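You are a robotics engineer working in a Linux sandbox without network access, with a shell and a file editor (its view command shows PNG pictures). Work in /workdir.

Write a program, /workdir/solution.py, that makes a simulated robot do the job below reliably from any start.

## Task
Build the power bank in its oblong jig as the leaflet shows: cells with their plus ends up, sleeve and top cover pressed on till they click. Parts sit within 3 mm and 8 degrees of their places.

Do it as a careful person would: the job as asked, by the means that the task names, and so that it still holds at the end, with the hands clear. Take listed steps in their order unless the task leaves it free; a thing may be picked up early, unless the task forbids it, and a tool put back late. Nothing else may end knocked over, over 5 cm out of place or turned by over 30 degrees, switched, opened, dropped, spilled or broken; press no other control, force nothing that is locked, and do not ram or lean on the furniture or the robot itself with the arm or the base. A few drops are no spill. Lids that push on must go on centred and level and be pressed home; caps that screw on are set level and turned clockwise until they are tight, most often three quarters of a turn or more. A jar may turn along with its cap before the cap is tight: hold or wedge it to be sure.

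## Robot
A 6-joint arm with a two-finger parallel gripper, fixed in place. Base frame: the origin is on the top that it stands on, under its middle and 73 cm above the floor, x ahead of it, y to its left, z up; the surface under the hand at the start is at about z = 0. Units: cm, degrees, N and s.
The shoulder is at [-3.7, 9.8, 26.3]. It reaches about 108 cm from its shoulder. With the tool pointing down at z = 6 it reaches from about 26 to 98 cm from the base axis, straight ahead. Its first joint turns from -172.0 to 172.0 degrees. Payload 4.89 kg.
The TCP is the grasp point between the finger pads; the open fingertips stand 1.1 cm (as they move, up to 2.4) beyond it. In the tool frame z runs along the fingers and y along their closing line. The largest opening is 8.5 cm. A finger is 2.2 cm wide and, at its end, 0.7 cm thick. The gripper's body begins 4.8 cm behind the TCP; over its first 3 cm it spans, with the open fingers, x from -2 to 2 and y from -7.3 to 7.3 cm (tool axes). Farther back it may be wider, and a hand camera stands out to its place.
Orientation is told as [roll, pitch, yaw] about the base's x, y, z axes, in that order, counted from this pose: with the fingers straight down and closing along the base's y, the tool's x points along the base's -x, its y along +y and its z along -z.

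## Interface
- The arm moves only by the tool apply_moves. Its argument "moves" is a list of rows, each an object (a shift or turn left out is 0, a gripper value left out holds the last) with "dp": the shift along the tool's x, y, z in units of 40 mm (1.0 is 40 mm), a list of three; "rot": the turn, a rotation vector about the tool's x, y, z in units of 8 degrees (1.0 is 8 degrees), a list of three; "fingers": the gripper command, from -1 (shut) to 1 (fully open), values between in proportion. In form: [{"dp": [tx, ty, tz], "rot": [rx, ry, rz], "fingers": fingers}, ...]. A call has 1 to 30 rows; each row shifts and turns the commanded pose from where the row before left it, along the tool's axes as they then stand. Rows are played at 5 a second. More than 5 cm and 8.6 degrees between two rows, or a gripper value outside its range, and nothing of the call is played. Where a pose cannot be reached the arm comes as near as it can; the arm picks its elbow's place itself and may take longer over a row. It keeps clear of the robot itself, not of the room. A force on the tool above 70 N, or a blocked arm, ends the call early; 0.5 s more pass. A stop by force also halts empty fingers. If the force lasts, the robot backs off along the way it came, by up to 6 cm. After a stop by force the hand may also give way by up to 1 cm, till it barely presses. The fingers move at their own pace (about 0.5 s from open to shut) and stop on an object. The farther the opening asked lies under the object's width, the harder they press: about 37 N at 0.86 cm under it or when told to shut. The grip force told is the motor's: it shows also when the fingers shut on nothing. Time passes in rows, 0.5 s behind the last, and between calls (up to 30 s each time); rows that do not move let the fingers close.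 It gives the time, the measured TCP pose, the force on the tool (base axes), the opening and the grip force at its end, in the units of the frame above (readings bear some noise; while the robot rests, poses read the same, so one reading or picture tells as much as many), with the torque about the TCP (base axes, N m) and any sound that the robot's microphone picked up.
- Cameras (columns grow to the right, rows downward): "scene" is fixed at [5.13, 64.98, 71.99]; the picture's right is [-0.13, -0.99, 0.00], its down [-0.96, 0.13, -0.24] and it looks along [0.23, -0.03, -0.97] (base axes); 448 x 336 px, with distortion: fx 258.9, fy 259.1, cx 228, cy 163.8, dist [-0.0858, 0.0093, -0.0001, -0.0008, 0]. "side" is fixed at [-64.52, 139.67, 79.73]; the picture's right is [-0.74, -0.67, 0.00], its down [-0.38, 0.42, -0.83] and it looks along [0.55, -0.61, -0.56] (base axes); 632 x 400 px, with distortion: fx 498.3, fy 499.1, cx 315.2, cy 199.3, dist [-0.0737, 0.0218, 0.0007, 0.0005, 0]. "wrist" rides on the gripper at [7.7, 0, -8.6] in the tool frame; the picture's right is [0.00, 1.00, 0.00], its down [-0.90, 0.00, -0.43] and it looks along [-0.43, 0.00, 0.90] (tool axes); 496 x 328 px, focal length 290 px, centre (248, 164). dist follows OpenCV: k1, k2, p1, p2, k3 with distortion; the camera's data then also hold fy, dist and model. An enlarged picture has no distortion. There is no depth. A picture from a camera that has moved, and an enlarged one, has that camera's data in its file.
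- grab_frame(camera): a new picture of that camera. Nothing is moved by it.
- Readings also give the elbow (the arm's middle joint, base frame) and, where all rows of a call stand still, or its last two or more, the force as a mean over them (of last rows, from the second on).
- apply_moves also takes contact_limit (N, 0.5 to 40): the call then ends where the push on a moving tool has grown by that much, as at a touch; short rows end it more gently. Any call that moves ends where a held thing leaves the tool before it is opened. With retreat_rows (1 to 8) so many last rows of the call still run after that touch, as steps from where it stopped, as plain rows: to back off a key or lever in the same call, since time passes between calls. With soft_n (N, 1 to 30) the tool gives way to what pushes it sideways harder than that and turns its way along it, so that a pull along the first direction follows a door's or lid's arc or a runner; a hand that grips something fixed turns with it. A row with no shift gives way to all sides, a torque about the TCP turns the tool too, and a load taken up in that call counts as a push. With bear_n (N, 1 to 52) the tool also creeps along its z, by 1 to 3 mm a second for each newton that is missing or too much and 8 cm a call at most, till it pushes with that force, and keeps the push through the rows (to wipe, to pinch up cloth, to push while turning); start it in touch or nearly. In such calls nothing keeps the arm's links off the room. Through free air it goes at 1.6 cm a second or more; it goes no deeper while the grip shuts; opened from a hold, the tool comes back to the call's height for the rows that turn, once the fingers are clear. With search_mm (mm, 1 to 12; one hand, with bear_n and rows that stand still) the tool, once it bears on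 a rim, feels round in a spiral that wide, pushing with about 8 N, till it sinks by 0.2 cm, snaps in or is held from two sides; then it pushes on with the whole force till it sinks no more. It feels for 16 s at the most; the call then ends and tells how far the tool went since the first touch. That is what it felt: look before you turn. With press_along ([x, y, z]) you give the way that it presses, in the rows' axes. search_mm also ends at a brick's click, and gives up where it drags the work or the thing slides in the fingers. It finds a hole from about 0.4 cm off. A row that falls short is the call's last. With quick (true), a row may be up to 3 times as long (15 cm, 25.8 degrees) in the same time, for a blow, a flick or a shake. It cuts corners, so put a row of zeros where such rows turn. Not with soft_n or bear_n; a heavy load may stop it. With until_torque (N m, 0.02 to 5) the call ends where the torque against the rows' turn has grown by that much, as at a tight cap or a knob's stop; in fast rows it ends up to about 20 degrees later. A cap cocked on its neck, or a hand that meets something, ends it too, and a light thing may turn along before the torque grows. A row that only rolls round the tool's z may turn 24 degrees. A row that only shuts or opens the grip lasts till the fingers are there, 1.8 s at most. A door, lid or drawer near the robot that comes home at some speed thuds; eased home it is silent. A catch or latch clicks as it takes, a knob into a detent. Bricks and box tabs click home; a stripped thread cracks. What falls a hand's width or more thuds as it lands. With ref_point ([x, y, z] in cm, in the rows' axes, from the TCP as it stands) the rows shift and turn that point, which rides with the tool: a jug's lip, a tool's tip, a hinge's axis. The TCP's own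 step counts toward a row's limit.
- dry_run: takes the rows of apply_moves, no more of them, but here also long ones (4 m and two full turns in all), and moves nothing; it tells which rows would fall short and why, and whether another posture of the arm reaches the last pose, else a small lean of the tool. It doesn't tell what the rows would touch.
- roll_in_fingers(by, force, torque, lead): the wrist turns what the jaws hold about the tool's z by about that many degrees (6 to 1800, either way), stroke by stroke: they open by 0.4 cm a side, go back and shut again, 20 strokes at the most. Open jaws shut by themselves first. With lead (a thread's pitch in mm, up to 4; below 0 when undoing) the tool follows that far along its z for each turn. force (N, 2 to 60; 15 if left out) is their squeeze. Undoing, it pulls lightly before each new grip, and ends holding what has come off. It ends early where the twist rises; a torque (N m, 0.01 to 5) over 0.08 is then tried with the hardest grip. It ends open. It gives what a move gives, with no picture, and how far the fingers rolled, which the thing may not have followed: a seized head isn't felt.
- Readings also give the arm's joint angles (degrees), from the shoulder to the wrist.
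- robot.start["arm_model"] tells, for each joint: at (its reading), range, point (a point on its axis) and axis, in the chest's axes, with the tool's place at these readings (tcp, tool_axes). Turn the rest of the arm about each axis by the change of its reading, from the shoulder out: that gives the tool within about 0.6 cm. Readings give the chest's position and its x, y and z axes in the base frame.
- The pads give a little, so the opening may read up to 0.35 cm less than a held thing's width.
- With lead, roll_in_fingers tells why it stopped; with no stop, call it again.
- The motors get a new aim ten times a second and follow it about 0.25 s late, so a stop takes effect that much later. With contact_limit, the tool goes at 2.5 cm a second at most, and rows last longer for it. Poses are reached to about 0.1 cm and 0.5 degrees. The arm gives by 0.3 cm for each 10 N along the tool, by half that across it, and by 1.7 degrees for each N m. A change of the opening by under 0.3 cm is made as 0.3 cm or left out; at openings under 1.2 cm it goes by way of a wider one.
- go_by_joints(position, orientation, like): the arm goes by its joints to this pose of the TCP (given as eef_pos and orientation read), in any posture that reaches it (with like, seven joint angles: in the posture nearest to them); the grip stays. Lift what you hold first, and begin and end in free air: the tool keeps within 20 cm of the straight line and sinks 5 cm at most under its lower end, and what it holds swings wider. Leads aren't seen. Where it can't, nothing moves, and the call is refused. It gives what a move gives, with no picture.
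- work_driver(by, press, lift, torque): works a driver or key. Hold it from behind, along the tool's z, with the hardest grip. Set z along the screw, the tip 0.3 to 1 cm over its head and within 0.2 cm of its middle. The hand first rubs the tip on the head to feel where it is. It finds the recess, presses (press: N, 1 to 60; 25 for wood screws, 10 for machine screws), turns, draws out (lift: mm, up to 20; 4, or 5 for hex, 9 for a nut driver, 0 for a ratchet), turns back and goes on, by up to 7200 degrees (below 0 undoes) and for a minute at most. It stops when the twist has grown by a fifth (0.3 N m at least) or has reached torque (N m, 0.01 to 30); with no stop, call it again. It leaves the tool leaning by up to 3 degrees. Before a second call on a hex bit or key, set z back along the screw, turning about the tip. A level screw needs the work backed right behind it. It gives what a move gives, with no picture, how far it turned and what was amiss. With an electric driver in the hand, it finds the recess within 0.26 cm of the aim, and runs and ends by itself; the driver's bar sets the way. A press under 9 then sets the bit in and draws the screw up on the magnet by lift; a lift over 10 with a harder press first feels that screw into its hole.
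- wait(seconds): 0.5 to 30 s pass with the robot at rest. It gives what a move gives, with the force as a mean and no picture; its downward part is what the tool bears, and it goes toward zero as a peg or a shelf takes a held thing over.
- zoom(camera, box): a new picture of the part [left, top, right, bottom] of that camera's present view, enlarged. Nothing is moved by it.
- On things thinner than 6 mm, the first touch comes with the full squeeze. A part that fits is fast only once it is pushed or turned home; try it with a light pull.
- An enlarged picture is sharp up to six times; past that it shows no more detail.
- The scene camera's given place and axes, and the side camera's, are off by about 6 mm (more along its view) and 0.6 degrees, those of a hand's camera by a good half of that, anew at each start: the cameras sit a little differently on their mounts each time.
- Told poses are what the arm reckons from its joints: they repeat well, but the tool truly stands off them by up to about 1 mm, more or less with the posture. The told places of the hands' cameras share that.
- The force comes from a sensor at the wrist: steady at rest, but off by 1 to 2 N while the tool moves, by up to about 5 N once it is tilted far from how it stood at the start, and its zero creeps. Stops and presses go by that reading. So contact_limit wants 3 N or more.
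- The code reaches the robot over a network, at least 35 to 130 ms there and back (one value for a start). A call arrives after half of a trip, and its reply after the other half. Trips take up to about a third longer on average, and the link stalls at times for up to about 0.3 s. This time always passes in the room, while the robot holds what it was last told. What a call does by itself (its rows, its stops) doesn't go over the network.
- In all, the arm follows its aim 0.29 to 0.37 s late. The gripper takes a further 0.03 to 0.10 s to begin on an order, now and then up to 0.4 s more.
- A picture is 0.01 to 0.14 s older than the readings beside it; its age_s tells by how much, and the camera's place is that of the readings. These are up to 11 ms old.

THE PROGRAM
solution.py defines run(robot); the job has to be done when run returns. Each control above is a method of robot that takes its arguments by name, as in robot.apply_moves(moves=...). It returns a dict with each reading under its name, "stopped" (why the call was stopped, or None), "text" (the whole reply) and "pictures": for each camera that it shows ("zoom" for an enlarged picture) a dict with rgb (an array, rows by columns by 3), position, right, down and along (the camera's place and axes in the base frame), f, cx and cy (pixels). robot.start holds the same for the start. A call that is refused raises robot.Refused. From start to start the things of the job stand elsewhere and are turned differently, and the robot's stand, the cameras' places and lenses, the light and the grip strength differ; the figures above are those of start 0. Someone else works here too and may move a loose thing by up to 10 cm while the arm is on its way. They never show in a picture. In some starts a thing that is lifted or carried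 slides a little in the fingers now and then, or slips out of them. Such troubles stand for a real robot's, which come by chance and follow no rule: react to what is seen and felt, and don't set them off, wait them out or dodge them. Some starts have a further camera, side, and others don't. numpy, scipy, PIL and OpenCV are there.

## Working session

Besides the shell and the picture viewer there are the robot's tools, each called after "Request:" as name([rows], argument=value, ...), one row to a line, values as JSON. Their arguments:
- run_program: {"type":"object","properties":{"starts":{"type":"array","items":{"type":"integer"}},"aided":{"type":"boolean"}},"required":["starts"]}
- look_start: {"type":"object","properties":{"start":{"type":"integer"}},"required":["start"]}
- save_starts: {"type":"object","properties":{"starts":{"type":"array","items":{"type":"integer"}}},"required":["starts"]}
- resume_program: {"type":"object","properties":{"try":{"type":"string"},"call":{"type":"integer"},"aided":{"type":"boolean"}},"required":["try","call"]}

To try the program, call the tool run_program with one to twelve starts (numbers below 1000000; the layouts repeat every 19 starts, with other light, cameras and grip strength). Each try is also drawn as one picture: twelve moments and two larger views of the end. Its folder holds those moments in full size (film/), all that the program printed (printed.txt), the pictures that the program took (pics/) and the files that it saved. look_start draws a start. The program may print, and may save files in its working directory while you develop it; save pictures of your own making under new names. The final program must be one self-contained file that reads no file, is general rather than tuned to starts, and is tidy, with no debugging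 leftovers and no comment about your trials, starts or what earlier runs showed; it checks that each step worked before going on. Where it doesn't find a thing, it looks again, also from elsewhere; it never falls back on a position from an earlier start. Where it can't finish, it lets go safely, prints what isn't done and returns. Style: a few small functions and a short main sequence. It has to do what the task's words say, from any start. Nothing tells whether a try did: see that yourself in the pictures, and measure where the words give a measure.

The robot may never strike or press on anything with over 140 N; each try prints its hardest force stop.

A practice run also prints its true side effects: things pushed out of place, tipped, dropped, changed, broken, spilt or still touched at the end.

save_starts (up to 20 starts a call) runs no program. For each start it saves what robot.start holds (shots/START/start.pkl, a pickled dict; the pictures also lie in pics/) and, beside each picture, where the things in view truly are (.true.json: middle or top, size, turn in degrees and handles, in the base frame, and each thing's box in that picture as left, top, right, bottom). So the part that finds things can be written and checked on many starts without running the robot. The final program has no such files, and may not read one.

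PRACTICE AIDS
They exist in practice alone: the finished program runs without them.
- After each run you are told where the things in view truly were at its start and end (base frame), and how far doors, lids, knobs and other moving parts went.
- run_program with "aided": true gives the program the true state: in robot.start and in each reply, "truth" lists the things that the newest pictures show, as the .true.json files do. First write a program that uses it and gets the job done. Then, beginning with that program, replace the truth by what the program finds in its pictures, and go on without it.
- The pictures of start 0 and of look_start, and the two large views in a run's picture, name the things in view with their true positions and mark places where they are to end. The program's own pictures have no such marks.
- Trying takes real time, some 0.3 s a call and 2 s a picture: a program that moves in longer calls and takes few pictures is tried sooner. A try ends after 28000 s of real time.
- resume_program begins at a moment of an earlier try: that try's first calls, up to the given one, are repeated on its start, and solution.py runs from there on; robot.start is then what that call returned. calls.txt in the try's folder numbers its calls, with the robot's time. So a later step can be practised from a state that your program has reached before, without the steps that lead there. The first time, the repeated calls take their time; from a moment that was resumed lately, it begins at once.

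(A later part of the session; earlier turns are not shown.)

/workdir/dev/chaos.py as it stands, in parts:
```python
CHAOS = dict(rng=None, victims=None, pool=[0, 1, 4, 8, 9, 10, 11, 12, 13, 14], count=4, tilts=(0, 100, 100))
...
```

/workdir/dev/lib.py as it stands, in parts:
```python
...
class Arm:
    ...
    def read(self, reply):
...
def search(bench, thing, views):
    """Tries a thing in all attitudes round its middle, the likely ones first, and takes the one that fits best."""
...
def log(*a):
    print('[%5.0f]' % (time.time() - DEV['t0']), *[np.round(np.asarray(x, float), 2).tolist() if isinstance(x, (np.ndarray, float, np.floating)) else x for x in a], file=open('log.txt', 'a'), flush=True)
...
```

Request:
run_program(starts=[9,14,16,18,21], aided=true)

```text
start 9: the program ran to its end; ended at 1937 s after 1454 calls; force stops 0; side effects: none; picture: runs/024_start9/film.png
truly, at the start (base frame, cm): black bottom cap middle [26.7, 83.9, 0.9], turned -101.0 degrees; yellow cell spacer middle [0.5, 96.6, 1.1], turned 164.0 degrees; green round cell middle [4.3, 77.6, 3.3], turned -74.0 degrees; green round cell middle [-1.0, 70.4, 3.3], turned 45.0 degrees; green round cell middle [-6.7, 70.3, 3.3], turned -137.0 degrees; green round cell middle [27.3, 95.1, 3.3], turned -90.0 degrees; green round cell middle [7.4, 83.6, 3.3], turned 43.0 degrees; green round cell middle [7.2, 60.9, 3.3], turned -175.0 degrees; orange cell spacer middle [0.0, 61.5, 1.4], turned 121.0 degrees; blue contact plate middle [0.0, 51.3, 1.2], turned -64.0 degrees; green converter board middle [15.9, 54.3, 2.1], turned -71.0 degrees; red push cap middle [-6.8, 59.9, 1.0], turned -69.0 degrees; white torch lens middle [4.8, 70.1, 0.9], turned 174.0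 degrees; teal case sleeve middle [1.8, 34.9, 2.7], turned -86.0 degrees; black top cover middle [18.7, 52.4, 0.6], turned -105.0 degrees; yellow current meter middle [28.0, 24.7, 5.6], turned -90.0 degrees
truly, at the end (base frame, cm): black bottom cap middle [14.6, 72.0, 1.9], turned -90.0 degrees; yellow cell spacer middle [14.6, 72.0, 2.5], turned 90.0 degrees; green round cell middle [13.5, 72.0, 4.8], turned -151.0 degrees; green round cell middle [15.6, 74.1, 4.8], turned 35.0 degrees; green round cell middle [13.5, 69.9, 4.8], turned -157.0 degrees; green round cell middle [15.7, 69.9, 4.8], turned -22.0 degrees; green round cell middle [13.5, 74.1, 4.8], turned 69.0 degrees; green round cell middle [15.6, 72.0, 4.8], turned 116.0 degrees; orange cell spacer middle [14.6, 72.0, 8.3], turned 90.0 degrees; blue contact plate middle [14.6, 72.0, 8.5], turned -90.0 degrees; green converter board middle [14.6, 72.0, 9.8], turned -90.0 degrees; red push cap middle [14.6, 69.9, 10.2], turned -75.0 degrees; white torch lens middle [14.6, 74.1, 10.1], turned -97.0 degrees; teal case sleeve middle [14.6, 72.0, 6.3], turned 90.0 degrees; black top cover middle [14.6, 72.0, 10.5], turned -90.0 degrees; leaflet middle [45.1, 67.1, 13.3], turned -79.0 degrees
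The power bank is built.

start 14: the program ran to its end; ended at 1962 s after 1503 calls; force stops 0; side effects: none; picture: runs/024_start14/film.png
truly, at the start (base frame, cm): black bottom cap middle [34.4, -36.7, 0.9], turned 133.0 degrees; yellow cell spacer middle [23.6, -25.9, 1.1], turned -8.0 degrees; green round cell middle [59.7, -27.8, 3.3], turned 125.0 degrees; green round cell middle [48.8, -8.8, 3.3], turned 73.0 degrees; green round cell middle [38.3, -30.5, 3.3], turned 146.0 degrees; green round cell middle [33.7, -24.6, 3.3], turned -19.0 degrees; green round cell middle [67.2, -47.5, 3.3], turned -52.0 degrees; green round cell middle [65.4, -30.1, 3.3], turned 164.0 degrees; orange cell spacer middle [54.3, -56.3, 1.4], turned -64.0 degrees; blue contact plate middle [63.8, -68.9, 1.2], turned -20.0 degrees; green converter board middle [43.6, -48.9, 1.1], turned -141.0 degrees; red push cap middle [48.5, -35.2, 1.0], turned 56.0 degrees; white torch lens middle [74.3, -69.7, 0.9], turned -111.0 degrees; teal case sleeve middle [82.0, -48.1, 2.7], turned 20.0 degrees; black top cover middle [72.9, -40.5, 0.6], turned 11.0 degrees; wooden cell block middle [46.7, -22.6, 0.8], turned -45.0 degrees
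truly, at the end (base frame, cm): black bottom cap middle [58.4, -37.8, 1.9], turned -45.0 degrees; yellow cell spacer middle [58.3, -37.8, 2.5], turned 135.0 degrees; green round cell middle [57.6, -38.6, 4.8], turned 39.0 degrees; green round cell middle [60.6, -38.6, 4.8], turned 119.0 degrees; green round cell middle [57.6, -35.6, 4.8], turned 170.0 degrees; green round cell middle [59.1, -40.1, 4.8], turned -18.0 degrees; green round cell middle [56.1, -37.1, 4.8], turned -2.0 degrees; green round cell middle [59.1, -37.1, 4.8], turned 62.0 degrees; orange cell spacer middle [58.4, -37.9, 8.3], turned -45.0 degrees; blue contact plate middle [58.4, -37.9, 8.5], turned -45.0 degrees; green converter board middle [58.4, -37.8, 9.8], turned -45.0 degrees; red push cap middle [59.9, -39.3, 10.2], turned 60.0 degrees; white torch lens middle [56.9, -36.4, 10.1], turned -105.0 degrees; teal case sleeve middle [58.4, -37.8, 6.3], turned -45.0 degrees; black top cover middle [58.4, -37.8, 10.5], turned -45.0 degrees; leaflet middle [83.4, -19.0, 13.3], turned -30.0 degrees
The power bank is built.

start 16: the program ran to its end; ended at 3480 s after 3051 calls; force stops 0; side effects: none; picture: runs/024_start16/film.png
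truly, at the start (base frame, cm): black bottom cap middle [77.2, -4.2, 0.9], turned 3.0 degrees; yellow cell spacer middle [46.2, -1.7, 1.1], turned -94.0 degrees; green round cell middle [67.8, 8.1, 3.3], turned -48.0 degrees; green round cell middle [49.5, 7.1, 3.3], turned -15.0 degrees; green round cell middle [45.0, 33.5, 3.3], turned -42.0 degrees; green round cell middle [65.9, 2.0, 3.3], turned 16.0 degrees; green round cell middle [41.7, 11.0, 3.3], turned -31.0 degrees; green round cell middle [57.5, -8.1, 3.3], turned 100.0 degrees; orange cell spacer middle [76.2, 4.9, 1.4], turned -93.0 degrees; blue contact plate middle [95.2, -1.0, 1.2], turned -10.0 degrees; green converter board middle [68.0, 25.7, 1.1], turned -73.0 degrees; red push cap middle [61.9, 27.0, 1.0], turned 3.0 degrees; white torch lens middle [103.7, -5.9, 0.9], turned 154.0 degrees; teal case sleeve middle [102.7, 13.4, 2.7], turned 52.0 degrees; black top cover middle [88.6, 24.9, 0.6], turned -56.0 degrees; wooden cell block middle [49.0, 17.0, 0.8], turned 0.0 degrees
truly, at the end (base frame, cm): black bottom cap middle [68.0, 14.5, 1.9], turned 180.0 degrees; yellow cell spacer middle [68.0, 14.5, 2.5], turned 180.0 degrees; green round cell middle [67.9, 13.5, 4.8], turned -125.0 degrees; green round cell middle [70.1, 15.6, 4.8], turned 156.0 degrees; green round cell middle [70.1, 13.5, 4.8], turned -76.0 degrees; green round cell middle [67.9, 15.6, 4.8], turned 119.0 degrees; green round cell middle [65.8, 15.6, 4.8], turned -22.0 degrees; green round cell middle [65.8, 13.5, 4.8], turned 144.0 degrees; orange cell spacer middle [68.0, 14.5, 8.3], turned 180.0 degrees; blue contact plate middle [68.0, 14.5, 8.5], turned 0.0 degrees; green converter board middle [68.0,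 14.5, 9.8], turned 0.0 degrees; red push cap middle [61.9, 27.0, 1.0], turned 3.0 degrees; white torch lens middle [103.7, -5.9, 0.9], turned 154.0 degrees; teal case sleeve middle [102.7, 13.4, 2.7], turned 52.0 degrees; black top cover middle [88.6, 24.9, 0.6], turned -56.0 degrees; orange back cover middle [22.5, 14.5, 3.4], turned 0.0 degrees
Stopped because the lens is no longer where it was. Not built in: lens, push cap, sleeve, top cover.

start 18: the program ran to its end; ended at 1894 s after 1363 calls; force stops 0; side effects: none; picture: runs/024_start18/film.png
truly, at the start (base frame, cm): black bottom cap middle [63.8, -3.0, 0.9], turned -40.0 degrees; yellow cell spacer middle [44.6, 7.1, 1.1], turned 95.0 degrees; green round cell middle [68.5, 25.0, 3.3], turned 109.0 degrees; green round cell middle [83.9, 16.1, 3.3], turned 154.0 degrees; green round cell middle [55.9, 8.5, 3.3], turned -98.0 degrees; green round cell middle [50.4, -0.6, 3.3], turned 75.0 degrees; green round cell middle [67.0, 4.7, 3.3], turned -131.0 degrees; green round cell middle [55.1, -5.7, 3.3], turned -46.0 degrees; orange cell spacer middle [75.9, 0.3, 1.4], turned -84.0 degrees; blue contact plate middle [82.9, 9.2, 1.2], turned -31.0 degrees; green converter board middle [87.8, -0.1, 1.1], turned -151.0 degrees; red push cap middle [78.5, 20.0, 1.0], turned -23.0 degrees; white torch lens middle [105.5, 10.3, 0.9], turned -29.0 degrees; teal case sleeve middle [99.9, 18.8, 2.7], turned 36.0 degrees; black top cover middle [100.0, 31.1, 0.6], turned 52.0 degrees; wooden cell block middle [49.0, 17.0, 0.8], turned 0.0 degrees
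truly, at the end (base frame, cm): black bottom cap middle [68.0, 14.5, 1.9], turned 0.0 degrees; yellow cell spacer middle [68.0, 14.5, 2.5], turned 180.0 degrees; green round cell middle [68.0, 15.5, 4.8], turned -164.0 degrees; green round cell middle [65.9, 15.6, 4.8], turned 157.0 degrees; green round cell middle [65.9, 13.4, 4.8], turned -76.0 degrees; green round cell middle [70.1, 13.4, 4.8], turned 75.0 degrees; green round cell middle [68.0, 13.4, 4.8], turned -153.0 degrees; green round cell middle [70.1, 15.5, 4.8], turned -22.0 degrees; orange cell spacer middle [68.0, 14.5, 8.3], turned -180.0 degrees; blue contact plate middle [68.0, 14.5, 8.5], turned -180.0 degrees; green converter board middle [68.0, 14.5, 9.8], turned 0.0 degrees; red push cap middle [70.1, 14.5, 10.2], turned 9.0 degrees; white torch lens middle [65.9, 14.5, 10.1], turned -109.0 degrees; teal case sleeve middle [68.0, 14.5, 6.3], turned -180.0 degrees; black top cover middle [68.0, 14.5, 10.5], turned 0.0 degrees; wooden cell block middle [49.0, 17.0, 0.8], turned 0.0 degrees
The power bank is built.

start 21: the program ran to its end; ended at 1797 s after 1316 calls; force stops 0; side effects: none; picture: runs/024_start21/film.png
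truly, at the start (base frame, cm): black bottom cap middle [62.4, -5.4, 0.9], turned -161.0 degrees; yellow cell spacer middle [49.5, 3.5, 1.1], turned 17.0 degrees; green round cell middle [67.2, 27.3, 3.3], turned 69.0 degrees; green round cell middle [72.0, 6.5, 3.3], turned -71.0 degrees; green round cell middle [61.8, 1.4, 3.3], turned -86.0 degrees; green round cell middle [69.4, -0.7, 3.3], turned 102.0 degrees; green round cell middle [90.5, 15.3, 3.3], turned 63.0 degrees; green round cell middle [47.2, 20.6, 3.3], turned -63.0 degrees; orange cell spacer middle [83.9, -2.5, 1.4], turned -140.0 degrees; blue contact plate middle [93.3, 4.9, 1.2], turned 18.0 degrees; green converter board middle [84.4, 6.8, 1.1], turned 51.0 degrees; red push cap middle [94.0, 17.5, 1.0], turned 170.0 degrees; white torch lens middle [101.0, 2.0, 0.9], turned 31.0 degrees; teal case sleeve middle [107.4, 18.2, 2.7], turned 68.0 degrees; black top cover middle [94.5, 25.3, 0.6], turned 7.0 degrees; leaflet middle [22.0, 44.4, 13.3], turned 0.0 degrees
truly, at the end (base frame, cm): black bottom cap middle [78.0, 14.5, 1.9], turned 180.0 degrees; yellow cell spacer middle [78.0, 14.5, 2.5], turned 180.0 degrees; green round cell middle [75.8, 13.5, 4.8], turned 67.0 degrees; green round cell middle [77.9, 13.5, 4.8], turned 14.0 degrees; green round cell middle [80.1, 13.5, 4.8], turned -87.0 degrees; green round cell middle [75.8, 15.6, 4.8], turned 112.0 degrees; green round cell middle [77.9, 15.6, 4.8], turned 154.0 degrees; green round cell middle [80.1, 15.6, 4.8], turned -68.0 degrees; orange cell spacer middle [78.0, 14.6, 8.3], turned 180.0 degrees; blue contact plate middle [78.0, 14.6, 8.5], turned 0.0 degrees; green converter board middle [78.0, 14.6, 9.8], turned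 0.0 degrees; red push cap middle [80.1, 14.6, 10.2], turned 162.0 degrees; white torch lens middle [75.9, 14.6, 10.1], turned 41.0 degrees; teal case sleeve middle [78.0, 14.5, 6.3], turned 180.0 degrees; black top cover middle [78.0, 14.5, 10.5], turned 0.0 degrees; wooden cell block middle [59.0, 17.0, 0.8], turned 0.0 degrees
The power bank is built.
```

```bash
cd /workdir; cat > tools/tr.py <<'EOF'
import sys,re,glob
for pat in sys.argv[1:]:
  for d in sorted(glob.glob(f'/workdir/runs/{pat}*')):
    L=open(d+'/log.txt').read().splitlines(); print('==',d.split('/')[-1],L[-1][:7],[l[8:] for l in L if 'peak MB' in l][-1:]); last=None
    for i,l in enumerate(L):
        l=l.replace('np.float64','').replace('np.int64','')
        show=('TROUBLE' in l and 'chaos' not in l) or ('stop:' in l and 'changed by as much' not in l) or ('heard' in l and 'snap' not in l) or re.search(r'\] +(drag |CHAOS drop|pinched|slipped)',l) or 'FLIP' in l and 'cell' in L[i-1]
        if 'TROUBLE a part has slipped' in l: show=False
        m=re.search(r'PUT (\D+) (\[.*?\])',l)
        if m and eval(m.group(2))[2]>.3: show=True
        m=re.search(r'in hand (\[.*?\])',l)
        if m and (max(map(abs,eval(m.group(1))[:3]))>.25 or max(map(abs,eval(m.group(1))[3:]))>3): show=True
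        m=re.search(r'admit \D+ ([\d.]+)',l)
        if m and float(m.group(1))>.55: show=True
        m=re.search(r'rearrange (\D+) (\[.*?\]) (\[.*?\])',l)
        if m: a,b=eval(m.group(2)),eval(m.group(3)); l=l[:8]+f'rearr {m.group(1)} {a[4]:.0f},{a[5]:.0f} tool {b[4]:.0f}'; show=m.group(1)!='sleeve'
        if 'slipped [' in l: l=l[:60].split(' stopped')[0]
        l=re.sub(r'(\.\d)\d+',r'\1',l) if 'admit' not in l else l
        if show and l[8:]!=last: print(i,re.sub(' +',' ',l[8:])[:150]); last=l[8:]
EOF
python3 tools/tr.py 024
```

```text
== 024_start14 [ 1614] ['peak MB 422']
47 CHAOS drop bottom cap 100 [59.2, -37.8, 16.3]
72  admit bottom cap 0.91 [34.38, -36.69, -0.0, 132.6, 0.0, -0.0]
123 CHAOS drop cell 100 [65.9, -46.4, 16.4]
144  admit cell 0.91 [67.08, -47.54, 0.03, -147.48, 0.0, 0.0]
188  heard : thud
190  slipped [58.1, -26.8, 18.4, -37.6, -0.0, -0.1] 
208  admit cell 0.73 [56.07, -21.44, 0.93, 0.0, 90.0, 44.27]
214 rearr cell 0,0 tool -50
316 CHAOS drop sleeve 100 [55.6, -49.0, 20.1]
328  admit sleeve 0.85 [54.04, -56.18, 8.11, 119.9, 0.0, -180.0]
358 CHAOS drop top cover 100 [58.4, -37.8, 20.8]
363  admit top cover 0.66 [58.33, -37.84, 9.32, -45.28, -1.41, -2.46]
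369  admit top cover 0.96 [72.95, -41.04, 0.0, -168.38, 0.0, 0.0]
377  in hand [0.0, -0.0, 0.3, 0.2, 2.0, 0.3] 0.9 7.5
== 024_start16 [ 2834] ['peak MB 426']
57 CHAOS drop yellow spacer 100 [50.9, 1.9, 18.7]
81  admit yellow spacer 0.79 [45.54, -1.79, 0.06, 88.08, -0.0, 0.0]
122 CHAOS drop cell 0 [51.3, 7.8, 14.4]
143  admit cell 0.66 [57.0, 12.27, 0.92, 0.0, 90.0, 141.79]
184 TROUBLE the cell is no longer where it was
203  admit cell 0.82 [52.04, 8.34, 0.93, 0.0, 90.0, -38.17]
209 drag cell [55.0, 9.8, 4.4, -48.0, -10.0, 0.0] [-6.3, -6.3, 0.0]
215 TROUBLE the cell is no longer where it was
232  admit cell 0.79 [46.99, 2.78, 0.89, 0.0, 90.0, -38.15]
238 rearr cell 0,0 tool 70
262  heard : thud
264  slipped [73.4, 8.6, 14.0, -59.9, -0.5, 0.2] 0.
287  admit orange spacer 0.89 [74.04, 6.27, 0.05, 99.22, 0.0, 0.0]
303 CHAOS drop contact plate 100 [81.4, 6.9, 18.9]
319  admit contact plate 0.87 [95.16, -0.82, 1.04, 170.27, -0.0, -0.0]
344 TROUBLE the lens is no longer where it was
361  admit lens 0.83 [22.78, 21.48, 1.97, 179.47, 64.55, -180.0]
364 TROUBLE the lens is no longer where it was
381  admit lens 0.74 [22.62, 21.47, 2.74, -174.49, 17.55, -180.0]
384 TROUBLE the lens is no longer where it was
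403  admit lens 0.7 [21.54, 21.66, 2.82, 143.74, 40.09, 180.0]
406 TROUBLE the lens cannot be gripped
426  admit lens 0.82 [22.17, 20.93, 1.42, 55.51, 24.75, 180.0]
428  pinched 8.4 17.0
430 TROUBLE the lens is no longer where it was
431 TROUBLE there is no free way
432  stop: True [] [14.2, 24.9, 19.3, -30.0, -27.9, 0.1] 1.0
453  admit lens 0.58 [86.54, 40.17, 10.34, 95.89, 59.18, -0.0]
461 TROUBLE the lens is no longer where it was
480  admit lens 0.75 [22.68, 21.86, 3.3, 19.98, 54.19, 180.0]
483 TROUBLE the lens cannot be gripped
533 TROUBLE the lens is no longer where it was
== 024_start18 [ 1543] ['peak MB 418']
137 CHAOS drop orange spacer 100 [72.6, 5.9, 19.8]
154  admit orange spacer 0.97 [76.94, 1.07, -0.03, -77.62, -0.0, -0.0]
170 CHAOS drop contact plate 100 [80.4, 10.1, 20.8]
186  admit contact plate 1.0 [82.93, 9.26, 1.01, 149.83, -0.0, -0.0]
211 rearr lens 0,0 tool -20
233 CHAOS drop push cap 100 [68.9, 13.8, 16.3]
248  admit push cap 0.82 [78.4, 20.12, 0.03, -80.3, 0.0, 0.0]
309 rearr top cover 0,0 tool -20
323 CHAOS drop top cover 100 [76.4, 19.2, 19.4]
328  admit top cover 0.69 [68.0, 14.58, 9.17, 1.08, 1.68, -2.25]
334  admit top cover 0.98 [86.09, 25.04, 0.04, -177.86, -0.0, 0.0]
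== 024_start21 [ 1520] ['peak MB 425']
47 CHAOS drop bottom cap 0 [79.0, 15.8, 10.2]
72  admit bottom cap 0.85 [79.09, 15.77, 1.45, 17.01, -0.0, 0.0]
88 CHAOS drop yellow spacer 0 [65.1, 9.5, 12.3]
89  heard : thud
113  admit yellow spacer 0.87 [64.26, 9.95, 0.85, -155.79, 0.12, -22.62]
221 CHAOS drop board 100 [76.7, 16.1, 17.3]
236  admit board 0.93 [84.49, 6.98, 0.02, 54.85, -0.0, 0.0]
324 CHAOS drop top cover 100 [77.8, 14.4, 17.2]
329  admit top cover 0.57 [78.01, 14.57, 9.34, -0.61, -1.23, -5.04]
335  admit top cover 0.92 [94.5, 25.3, 0.02, -172.34, 0.0, 0.0]
== 024_start9 [ 1723] ['peak MB 419']
48 CHAOS drop bottom cap 100 [13.4, 70.9, 18.9]
73  admit bottom cap 0.86 [26.69, 83.91, 0.05, 78.16, 0.0, 0.0]
191 CHAOS drop board 0 [14.9, 60.3, 13.6]
192  heard : thud
207  admit board 0.96 [15.89, 60.26, 0.04, -74.19, -0.0, -0.0]
226 CHAOS drop lens 0 [7.3, 71.2, 12.2]
227  heard : thud
241  admit lens 0.94 [7.4, 71.17, 0.04, 27.0, 0.0, -0.0]
258  heard : thud
260  slipped [6.7, 67.7, 14.3, 81.7, 0.1, 0.6] 0.0 st
273  admit push cap 0.91 [1.7, 65.37, 0.12, 141.2, 0.0, -0.0]
326 CHAOS drop top cover 0 [17.2, 59.1, 11.0]
327  heard : thud
332  admit top cover 0.69 [14.58, 72.06, 9.28, -90.33, 2.06, 4.34]
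338  admit top cover 0.94 [15.3, 59.69, 0.03, -105.94, -0.0, -0.0]
```

```bash
cd /workdir && ls && ls src tools dev tmp | head -100 && wc -l src/*.py
```

```text
dev
pics
runs
shots
solution.py
src
start0
tmp
tools
dev:
base.py
chaos.py
devlog.py
exp1.py
exp2.py
exp3.py
exp4.py
exp5.py
exp6.py
exp7.py
lib.py
vis.py

src:
a_geometry.py
b_parts.py
c_vision.py
d_arm.py
e_bench.py
f_finding.py
g_handling.py
h_main.py

tmp:
a.png
b.png
cands0.pkl
cands10.pkl
drops.py
e1.py
e2.py
log.txt
m1.txt
m2.txt
mock.py
o1.txt
o2.txt
src_v1
src_v2
src_v3
src_v4
stock0.pkl
stock1.pkl
stock10.pkl
stock11.pkl
stock12.pkl
stock13.pkl
stock14.pkl
stock15.pkl
stock16.pkl
stock17.pkl
stock18.pkl
stock2.pkl
stock3.pkl
stock4.pkl
stock5.pkl
stock6.pkl
stock7.pkl
stock8.pkl
stock9.pkl
t.py
t1.py
t10.py
t11.py
t12.py
t13.py
t14.py
t15.py
t16.py
t17.py
t18.py
t2.py
t20.py
t21.py
t22.py
t23.py
t24.py
t3.py
t30.py
t31.py
t32.py
t33.py
t34.py
t35.py
t4.py
t5.py
t6.py
t7.py
t8.py
t9.py

tools:
build.py
cal.py
dims.py
ed.py
fits.py
mont.py
names.py
  121 src/a_geometry.py
   89 src/b_parts.py
  151 src/c_vision.py
  138 src/d_arm.py
  224 src/e_bench.py
  269 src/f_finding.py
  215 src/g_handling.py
  132 src/h_main.py
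 1339 total
```

```bash
cd /workdir && cat src/a_geometry.py src/b_parts.py src/c_vision.py
```

```text
"""Builds the power bank in its jig. Units: cm, degrees, N; poses are 4 x 4 matrices."""
import itertools
from collections import Counter, namedtuple
from contextlib import suppress

import cv2
import numpy as np
from numpy.linalg import inv, norm
from scipy.cluster.hierarchy import fclusterdata
from scipy.optimize import least_squares
from scipy.spatial import ConvexHull, cKDTree
from scipy.spatial.transform import Rotation


class Trouble(Exception):
    """A step has not worked."""


# ------------------------------------------------------------------ geometry

UP = np.array([0, 0, 1.0])


def pose(at=(0, 0, 0), yaw=0, pitch=0, roll=0):
    T = np.eye(4)
    T[:3, :3] = Rotation.from_euler('xyz', [roll, pitch, yaw], degrees=True).as_matrix()
    T[:3, 3] = at
    return T


def twist(d):
    """The pose for a shift d[:3] and a rotation vector d[3:]."""
    T = pose(d[:3])
    T[:3, :3] = Rotation.from_rotvec(d[3:], degrees=True).as_matrix()
    return T


def between(A, B):
    """The shift and rotation vector, in A's axes, that lead from A to B."""
    D = inv(A) @ B
    return np.r_[D[:3, 3], Rotation.from_matrix(D[:3, :3]).as_rotvec(degrees=True)]


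def apply(T, X):
    return X @ T[:3, :3].T + T[:3, 3]


def raised(T, by):
    return pose((0, 0, by)) @ T


def heading(v):
    return np.degrees(np.arctan2(v[1], v[0]))


def angle(u, v):
    return np.degrees(np.arccos(np.clip(np.dot(u, v) / norm(u) / norm(v), -1, 1)))


def lattice(*values):
    return np.array(list(itertools.product(*values)))


def squared(T):
    """The attitude nearest to T's with one of its own axes upright."""
    axis = T[:3, np.argmax(abs(T[2, :3]))]
    turn = np.cross(axis * np.sign(axis[2]), UP)
    return twist(np.r_[0, 0, 0, turn / (norm(turn) + 1e-9) * angle(axis * axis[2], UP)]) @ pose(-T[:3, 3]) @ T


Solid = namedtuple('Solid', 'x y half_x half_y radius low high')


def box(length, width, low, high, radius=0.03, x=0, y=0):
    """An upright prism with rounded corners; with low == high, a mark on a face."""
    return Solid(x, y, length / 2, width / 2, radius, low, high)


def rod(diameter, low, high, x=0, y=0):
    return box(diameter, diameter, low, high, diameter / 2, x, y)


def distance(solids, X):
    """Signed distance of points from the nearest of some solids."""
    nearest = np.inf
    for s in solids:
        u = abs(X[..., 0] - s.x) - s.half_x + s.radius
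        v = abs(X[..., 1] - s.y) - s.half_y + s.radius
        side = np.hypot(u.clip(0), v.clip(0)) + np.maximum(u, v).clip(None, 0) - s.radius
        end = np.maximum(s.low - X[..., 2], X[..., 2] - s.high)
        nearest = np.minimum(nearest, np.hypot(side.clip(0), end.clip(0)) + np.maximum(side, end).clip(None, 0))
    return nearest


def outline(s):
    """Points round a solid, with their outward normals."""
    turn = np.radians(np.arange(1, 360, 2))
    normals = np.c_[np.cos(turn), np.sin(turn)]
    return np.sign(normals) * [s.half_x - s.radius, s.half_y - s.radius] + s.radius * normals + [s.x, s.y], normals


def rim(s, z, step):
    """Evenly spaced points round a solid at a height, with their tangents."""
    P = outline(s)[0]
    P = np.r_[P, P[:1]]
    way = np.r_[0, np.cumsum(norm(np.diff(P, axis=0), axis=1))]
    at = np.linspace(0, way[-1], max(12, int(way[-1] / step)), endpoint=False) + 0.03
    a, b = (np.c_[np.interp(t, way, P[:, 0]), np.interp(t, way, P[:, 1]), np.full(len(t), z)] for t in (at, at + 0.01))
    return a, (b - a) / 0.01


def skin(solids, step=0.5):
    """Points all over some solids."""
    points = []
    for s in solids:
        points += [rim(s, z, step)[0] for z in set(np.linspace(s.low, s.high, 2 + int((s.high - s.low) / step / 2)))]
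        inner = np.mgrid[-s.half_x + step:s.half_x - step:2 * step, -s.half_y + step:s.half_y - step:2 * step]
        points += [np.c_[inner.reshape(2, -1).T + [s.x, s.y], np.full(inner[0].size, z)] for z in {s.low, s.high}]
    return np.concatenate(points)


# ------------------------------------------------------------------ the parts

# A tint is log(red / green), log(blue / green) and log(brightness).
# A grip tells the yaws of the closing line, the width across it and the height of the fingertips.
Part = namedtuple('Part', 'name tints solids grips')
Grip = namedtuple('Grip', 'yaws width height')

SOCKETS = [(x, y) for x in (0, -2.115, 2.115) for y in (-1.057, 1.057)]
PINS = [(1.2, -1.3), (-1.2, 1.3)]
STEM = 2.1
ACROSS, ALONG, ANY_WAY = (0, 180), (90, 270), tuple(range(0, 360, 15))

JIG = Part('jig', [(0, 0, 5.3)], [box(12, 9.6, 0, 1, 0.6), box(8.6, 6.5, 1, 1.5, 0.3), box(7.95, 5.85, 1.5, 1.5)]
           + [rod(0.66, 1, 1.1, x, y) for x in (-5.1, 5.1) for y in (-3.9, 3.9)], [])
REST = box(5, 2.8, -1, 0)  # the block under the contact plate
CAP = Part('bottom cap', [(0, 0, 4.3)],
           [box(7.5, 5.4, 0, 1.2, 0.3), box(7.06, 4.96, 1.2, 1.8, 0.1), box(6.8, 4.68, 1.8, 1.8)],
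           [Grip(ACROSS, 5.4, 0.62), Grip(ALONG, 7.5, 0.62)])
LOWER = Part('yellow spacer', [(0.2, -1, 4.6)],
             [box(6.6, 4.5, 0, 2.2)] + [rod(2.05, 2.2, 2.2, *at) for at in SOCKETS],
             [Grip(ACROSS, 4.5, 1.6), Grip(ALONG, 6.6, 1.6)])
CELL = Part('cell', [(-0.05, -0.1, 5.3), (-0.65, -0.33, 4.8)],
            [rod(1.82, 0, 6.3), rod(1.48, 6.4, 6.4), rod(0.7, 6.48, 6.48)], [Grip(ANY_WAY, 1.82, 5.4)])
UPPER = Part('orange spacer', [(0.48, -0.54, 5)],
             [box(6.6, 4.5, 0, 1.33)] + [rod(0.5, 1.33, 2.55, *at) for at in PINS]
             + [rod(0.7, 1.33, 1.33, *at) for at in SOCKETS], [Grip(ACROSS, 4.5, 0.25), Grip(ALONG, 6.6, 0.25)])
PLATE = Part('contact plate', [(-0.17, 0.35, 4.85)],
             [box(6.2, 4.1, 0, 0.4, 0.2)] + [rod(0.54, 0.4, 0.4, *at) for at in PINS]
             + [box(5.62, 0.5, 0.4, 0.4, y=y) for y in (-0.6, 0.6)], [Grip(ACROSS, 4.1, -0.2), Grip(ALONG, 6.2, -0.2)])
BOARD = Part('board', [(-0.17, -0.2, 4.6)],
             [box(6.2, 4.1, 0, 0.16, 0.2), box(1.36, 0.66, 0.16, 2.15), box(0.87, 0.87, 0.16, 0.46, x=STEM),
              rod(0.9, 0.16, 0.46, -STEM), rod(0.5, 0.46, 1.2, STEM), rod(0.5, 0.46, 1.2, -STEM)]
             + [rod(0.54, 0.16, 0.16, *at) for at in PINS],
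             [Grip(ACROSS, 0.66, 1.2), Grip(ALONG, 1.36, 1.25), Grip(ALONG, 6.2, -0.3), Grip(ACROSS, 4.1, -0.3)])
LENS = Part('lens', [(0, 0, 5.45)], [rod(1.3, 0, 1.55), rod(0.78, 1.8, 1.8)], [Grip(ANY_WAY, 1.3, 0.7)])
PUSHER = Part('push cap', [(0.72, -0.08, 4.8)], [rod(1.3, 0, 1.85), rod(1.06, 1.97, 1.97)], [Grip(ANY_WAY, 1.3, 0.8)])
SLEEVE = Part('sleeve', [(-0.85, 0.03, 4.7), (-0.35, -0.09, 4.15)],
              [box(7.5, 5.4, 0, 8.2, 0.3), box(7.2, 5.1, 0, 0, 0.1), box(7.2, 5.1, 8.2, 8.2, 0.1)],
              [Grip(ACROSS, 5.4, 5.2), Grip(ALONG, 7.5, 5.2), Grip(ALONG, 7.5, 7), Grip(ALONG, 7.5, 1.2)])
COVER = Part('top cover', [(0, 0, 4.45)],
             [box(7.5, 5.4, 0.5, 1.1, 0.3), box(7, 4.92, 0, 0.5, 0.1), box(1.5, 0.78, 1.1, 1.1),
              rod(1.4, 1.1, 1.1, STEM), rod(1.4, 1.1, 1.1, -STEM)], [Grip(ACROSS, 5.4, 0.58), Grip(ALONG, 7.5, 0.58)])

# Where a part's outline looks the same turned over: that turn, points that are redder the right way round,
# the axis along which they face, and a redness between that of these points and that of their counterparts.
TELLTALES = {
    CELL.name: (pose(6.48 * UP, pitch=180), lattice((-0.35, 0, 0.35), (-0.35, 0, 0.35), [6.48]), 2, -0.3),
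    BOARD.name: (pose(yaw=180), lattice((STEM - 0.1, STEM + 0.1), (-0.1, 0.1), [1.2]), 2, 0.4),
    SLEEVE.name: (pose(8.2 * UP, pitch=180),
                  lattice((-2.6, -2.4, -2.2, 2.2, 2.4, 2.6), (-2.7, 2.7), (3.45, 3.6, 3.75, 3.9)), 1, np.nan)}

# The leaflet: each part is lined up with an earlier one and sits at a height over the bench, in one of some yaws.
# Seen from the front of the bench, x runs to the right.
Step = namedtuple('Step', 'part base x y z yaws')
LEAFLET = ([Step(CAP, JIG, 0, 0, 1.0, ACROSS), Step(LOWER, CAP, 0, 0, 1.4, ACROSS)]
           + [Step(CELL, LOWER, x, y, 1.57, ANY_WAY) for x, y in SOCKETS]
           + [Step(UPPER, LOWER, 0, 0, 6.95, ACROSS), Step(PLATE, UPPER, 0, 0, 8.28, ACROSS),
              Step(BOARD, UPPER, 0, 0, 8.7, (0,)), Step(LENS, BOARD, -STEM, 0, 9.17, ANY_WAY),
              Step(PUSHER, BOARD, STEM, 0, 9.17, ANY_WAY), Step(SLEEVE, CAP, 0, 0, 2.2, ACROSS),
              Step(COVER, SLEEVE, 0, 0, 9.92, ACROSS)])
ROUND, CLICKING = (CELL, LENS, PUSHER), (SLEEVE, COVER)


class Thing:
    """A part, where it is, and the step that has built it in."""

    def __init__(self, part, T):
        self.part, self.T, self.skin, self.step = part, T, skin(part.solids), None
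        self.centre, self.size = self.skin[:, 2].max() / 2 * UP, norm(np.ptp(self.skin, axis=0)) + 0.5

    def points(self):
        return apply(self.T, self.skin)

    def middle(self):
        return apply(self.T, self.centre)

    def facing(self, axis, eye):
        """How squarely one of its axes lies in the line of sight, from 0 to 1."""
        return abs(np.cos(np.radians(angle(self.T[:3, axis], eye - self.middle()))))

    def turned(self, attitude):
        """Its pose when turned about its middle into some attitude."""
        return pose(self.middle() - attitude[:3, :3] @ self.centre - attitude[:3, 3]) @ attitude

    def resting(self, attitude):
        """The pose in which it rests in some attitude with its middle over the origin."""
        return pose(np.r_[-apply(attitude, self.centre)[:2], -apply(attitude, self.skin)[:, 2].min()]) @ attitude


# ------------------------------------------------------------------ pictures

SEEN = 0.6  # the share of a thing's edges that have to show


class View:
    """A picture of the hand's camera."""

    def __init__(self, picture, bench):
        self.bench, self.tool, self.opening = bench, bench.arm.T.copy(), bench.arm.opening
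        self.tool[:3, :3] = np.c_[picture['right'], picture['down'], picture['along']] @ CAMERA[:3, :3].T
        self.given = np.eye(4); self.given[:3] = np.c_[picture['right'], picture['down'], picture['along'], picture['position']]  # dev
        self.rgb = np.clip(picture['rgb'] + 0.5, 0, 255).astype(np.uint8)  # dev
        self.f, self.centre = picture['f'], np.array([picture['cx'], picture['cy']]) - 0.5
        self.image = cv2.GaussianBlur(np.log(picture['rgb'].astype(np.float32) + 25), (0, 0), 0.8)

    @property
    def T(self):
        return self.tool @ self.bench.mount

    def project(self, X, T=None):
        X = apply(inv(self.T if T is None else T), X)
        return X[..., :2] / X[..., 2:] * self.f + self.centre

    def sample(self, uv):
        return cv2.remap(self.image, uv.astype(np.float32), None, cv2.INTER_LINEAR, borderMode=cv2.BORDER_REPLICATE)

    def tints(self, X, screens):
        """The tints of those points that are to be seen."""
        X = X[self.shows(X, screens)]
        colours = self.sample(self.project(X)[None])[0] if len(X) else np.zeros((0, 3))
        return colours @ [[1, 0, 1 / 3], [-1, -1, 1 / 3], [0, 1, 1 / 3]]

    def shows(self, X, screens):
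        """Which points are in the picture and not behind the screens, a list of (solids, pose)."""
        uv = self.project(X)
        seen = np.all((uv > 3) & (uv < np.array(self.image.shape[1::-1]) - 4), axis=1)
        for solids, T in screens + [(fingers(self.opening), self.tool)]:
            seen[seen] = ~hidden(solids, apply(inv(T), X[seen]), apply(inv(T), self.T[:3, 3]))
        return seen

    def clear(self):
        """1 where the picture is not covered by the gripper, else 0."""
        mask = np.ones(self.image.shape[:2], np.float32)
        for solid in hand(self.opening)[:-2]:
            uv = self.project(apply(self.tool, skin([solid._replace(low=max(solid.low, -7.5))])))
            cv2.fillConvexPoly(mask, cv2.convexHull(uv.clip(-9000, 9000).astype(np.int32)), 0)
        return cv2.erode(mask, np.ones((13, 13)))


def hidden(solids, X, eye):
    """Which points have a solid between them and the eye."""
    way = (eye - X) / norm(eye - X, axis=1, keepdims=True)
    gone, blocked = np.full(len(X), 0.08), np.zeros(len(X), bool)
    for _ in range(25):
        gap = distance(solids, X + way * gone[:, None])
        blocked |= (gap < -0.015) & (gone < norm(eye - X, axis=1))
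        gone += np.maximum(gap, 0.25 * np.minimum(gone, 1.5))
    return blocked


def edges(solids, eye, step):
    """Points on the rims and the contours of some solids, with their directions."""
    found = []
    for s in solids:
        found += [rim(s, z, step) for z in {s.low, s.high}]
        P, normals = outline(s)
        facing = ((eye[:2] - P) * normals).sum(1) > 0
        z = np.arange(s.low + step / 2, s.high, step)
        found += [(np.c_[np.tile(p, (len(z), 1)), z], np.tile(UP, (len(z), 1))) for p in P[facing != np.roll(facing, 1)]]
    return (np.concatenate(column) for column in zip(*found))


def visible_edges(view, solids, T, screens):
    eye = apply(inv(T), view.T[:3, 3])
    X, D = edges(solids, eye, 6 * norm(eye - solids[0].high / 2 * UP) / view.f)
    seen = view.shows(apply(T, X), [(solids, T)] + screens)
    return X[seen], D[seen]


def probe(view, X, D, place, d, reach):
    """The contrast across each edge point, and how far the point moves in the picture as d changes."""
    uv = view.project(apply(place(d), X))
    along = view.project(apply(place(d), X + 0.01 * D)) - uv
    along /= norm(along, axis=1, keepdims=True) + 1e-9
    across = along[:, ::-1] * [1, -1]
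    lines = uv[:, None] + across[:, None] * np.arange(-reach - 1, reach + 2)[:, None]
    profile = sum(view.sample(lines + k * along[:, None]) for k in (-3, -1.5, 0, 1.5, 3)) / 5
    slopes = [((view.project(apply(place(d + step), X)) - uv) * across).sum(1) * 100 for step in np.eye(6) / 100]
    return norm(profile[:, 2:] - profile[:, :-2], axis=2), np.transpose(slopes)


def peaks(contrast, width):
    """For each row of contrasts the offset of the likeliest edge, and its weight."""
    before, here, after = contrast[:, :-2], contrast[:, 1:-1], contrast[:, 2:]
    offsets = np.arange(here.shape[1]) - here.shape[1] // 2
    merit = ((here >= before) & (here > after) & (here > 0.04)) * np.sqrt(here) * np.exp(-0.5 * (offsets / width) ** 2)
    best = np.arange(len(merit)), merit.argmax(1)
    a, b, c = before[best], here[best], after[best]
    offset = offsets[best[1]] + 0.5 * (a - c) / np.minimum(a - 2 * b + c, -1e-9)
    return offset, np.where(merit[best] > 1e-3, b / (b + 0.1), 0)


def fit(solids, views, guess, spread, screens=(), axes=None):
    """Lays a model's edges on the pictures. Gives its pose and the share of its edges that show.

    spread tells how far the guess may be off, in shifts and turns about the given axes or its own."""
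    axes = guess if axes is None else axes
    spread, d, chance = np.array(spread, float) + 1e-6, np.zeros(6), np.random.default_rng(0)

    def place(d):
        return axes @ twist(d) @ inv(axes) @ guess

    def measure(d, reach):
        columns = [probe(view, X, D, place, d, reach) for view, (X, D) in zip(views, models) if len(X)]
        return (np.concatenate(column) for column in zip(*columns))

    for reach, scale in ((40, 1), (16, 0.3)):
        models = [visible_edges(view, solids, place(d), list(screens)) for view in views]
        if sum(len(X) for X, _ in models) < 15:
            return guess, 0
        contrast, slopes = measure(d, reach)
        step, scatter = np.zeros(6), spread * scale
        for blur in (3, 2.5, 2, 1.5, 1, 1):
            merit = cv2.GaussianBlur(contrast / (contrast + 0.1), (0, 1), blur)
            tries = step + chance.normal(size=(1000, 6)) * scatter
            at = np.clip(np.rint(slopes @ tries.T).astype(int) + reach, 0, 2 * reach)
            cost = 0.002 * (((d + tries) / spread) ** 2).sum(1) - np.take_along_axis(merit, at, 1).mean(0)
            best = tries[np.argsort(cost)[:25]]
            step, scatter = best[:5].mean(0), best.std(0) * 1.3
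        d += step
    for width in (2.5, 1.5, 1.2, 1.2):
        contrast, slopes = measure(d, 6)
        offset, weight = peaks(contrast, width)
        weighted, prior = slopes.T * weight / (1 + (offset / width) ** 2) ** 2, np.diag(spread ** -2)
        d += np.linalg.solve(weighted @ slopes + prior, weighted @ offset - prior @ d)
    return place(d), np.mean((abs(offset) < 1.5) & (weight > 0))


def right_way_round(thing, views):
    """Turns a thing's pose over where the views show that it lies the other way round."""
    if thing.part.name in TELLTALES:
        turn, marks, axis, middling = TELLTALES[thing.part.name]
        view = max(views, key=lambda view: thing.facing(axis, view.T[:3, 3]))
        reds = [view.tints(apply(T, marks), [(thing.part.solids, T)])[:, 0] for T in (thing.T, thing.T @ turn)]
        here, there = (red.mean() if len(red) else middling for red in reds)
        log('  way round', here, there, 'FLIP' if there > here + 0.05 else '')
        if there > here + 0.05:
            thing.T = thing.T @ turn
```

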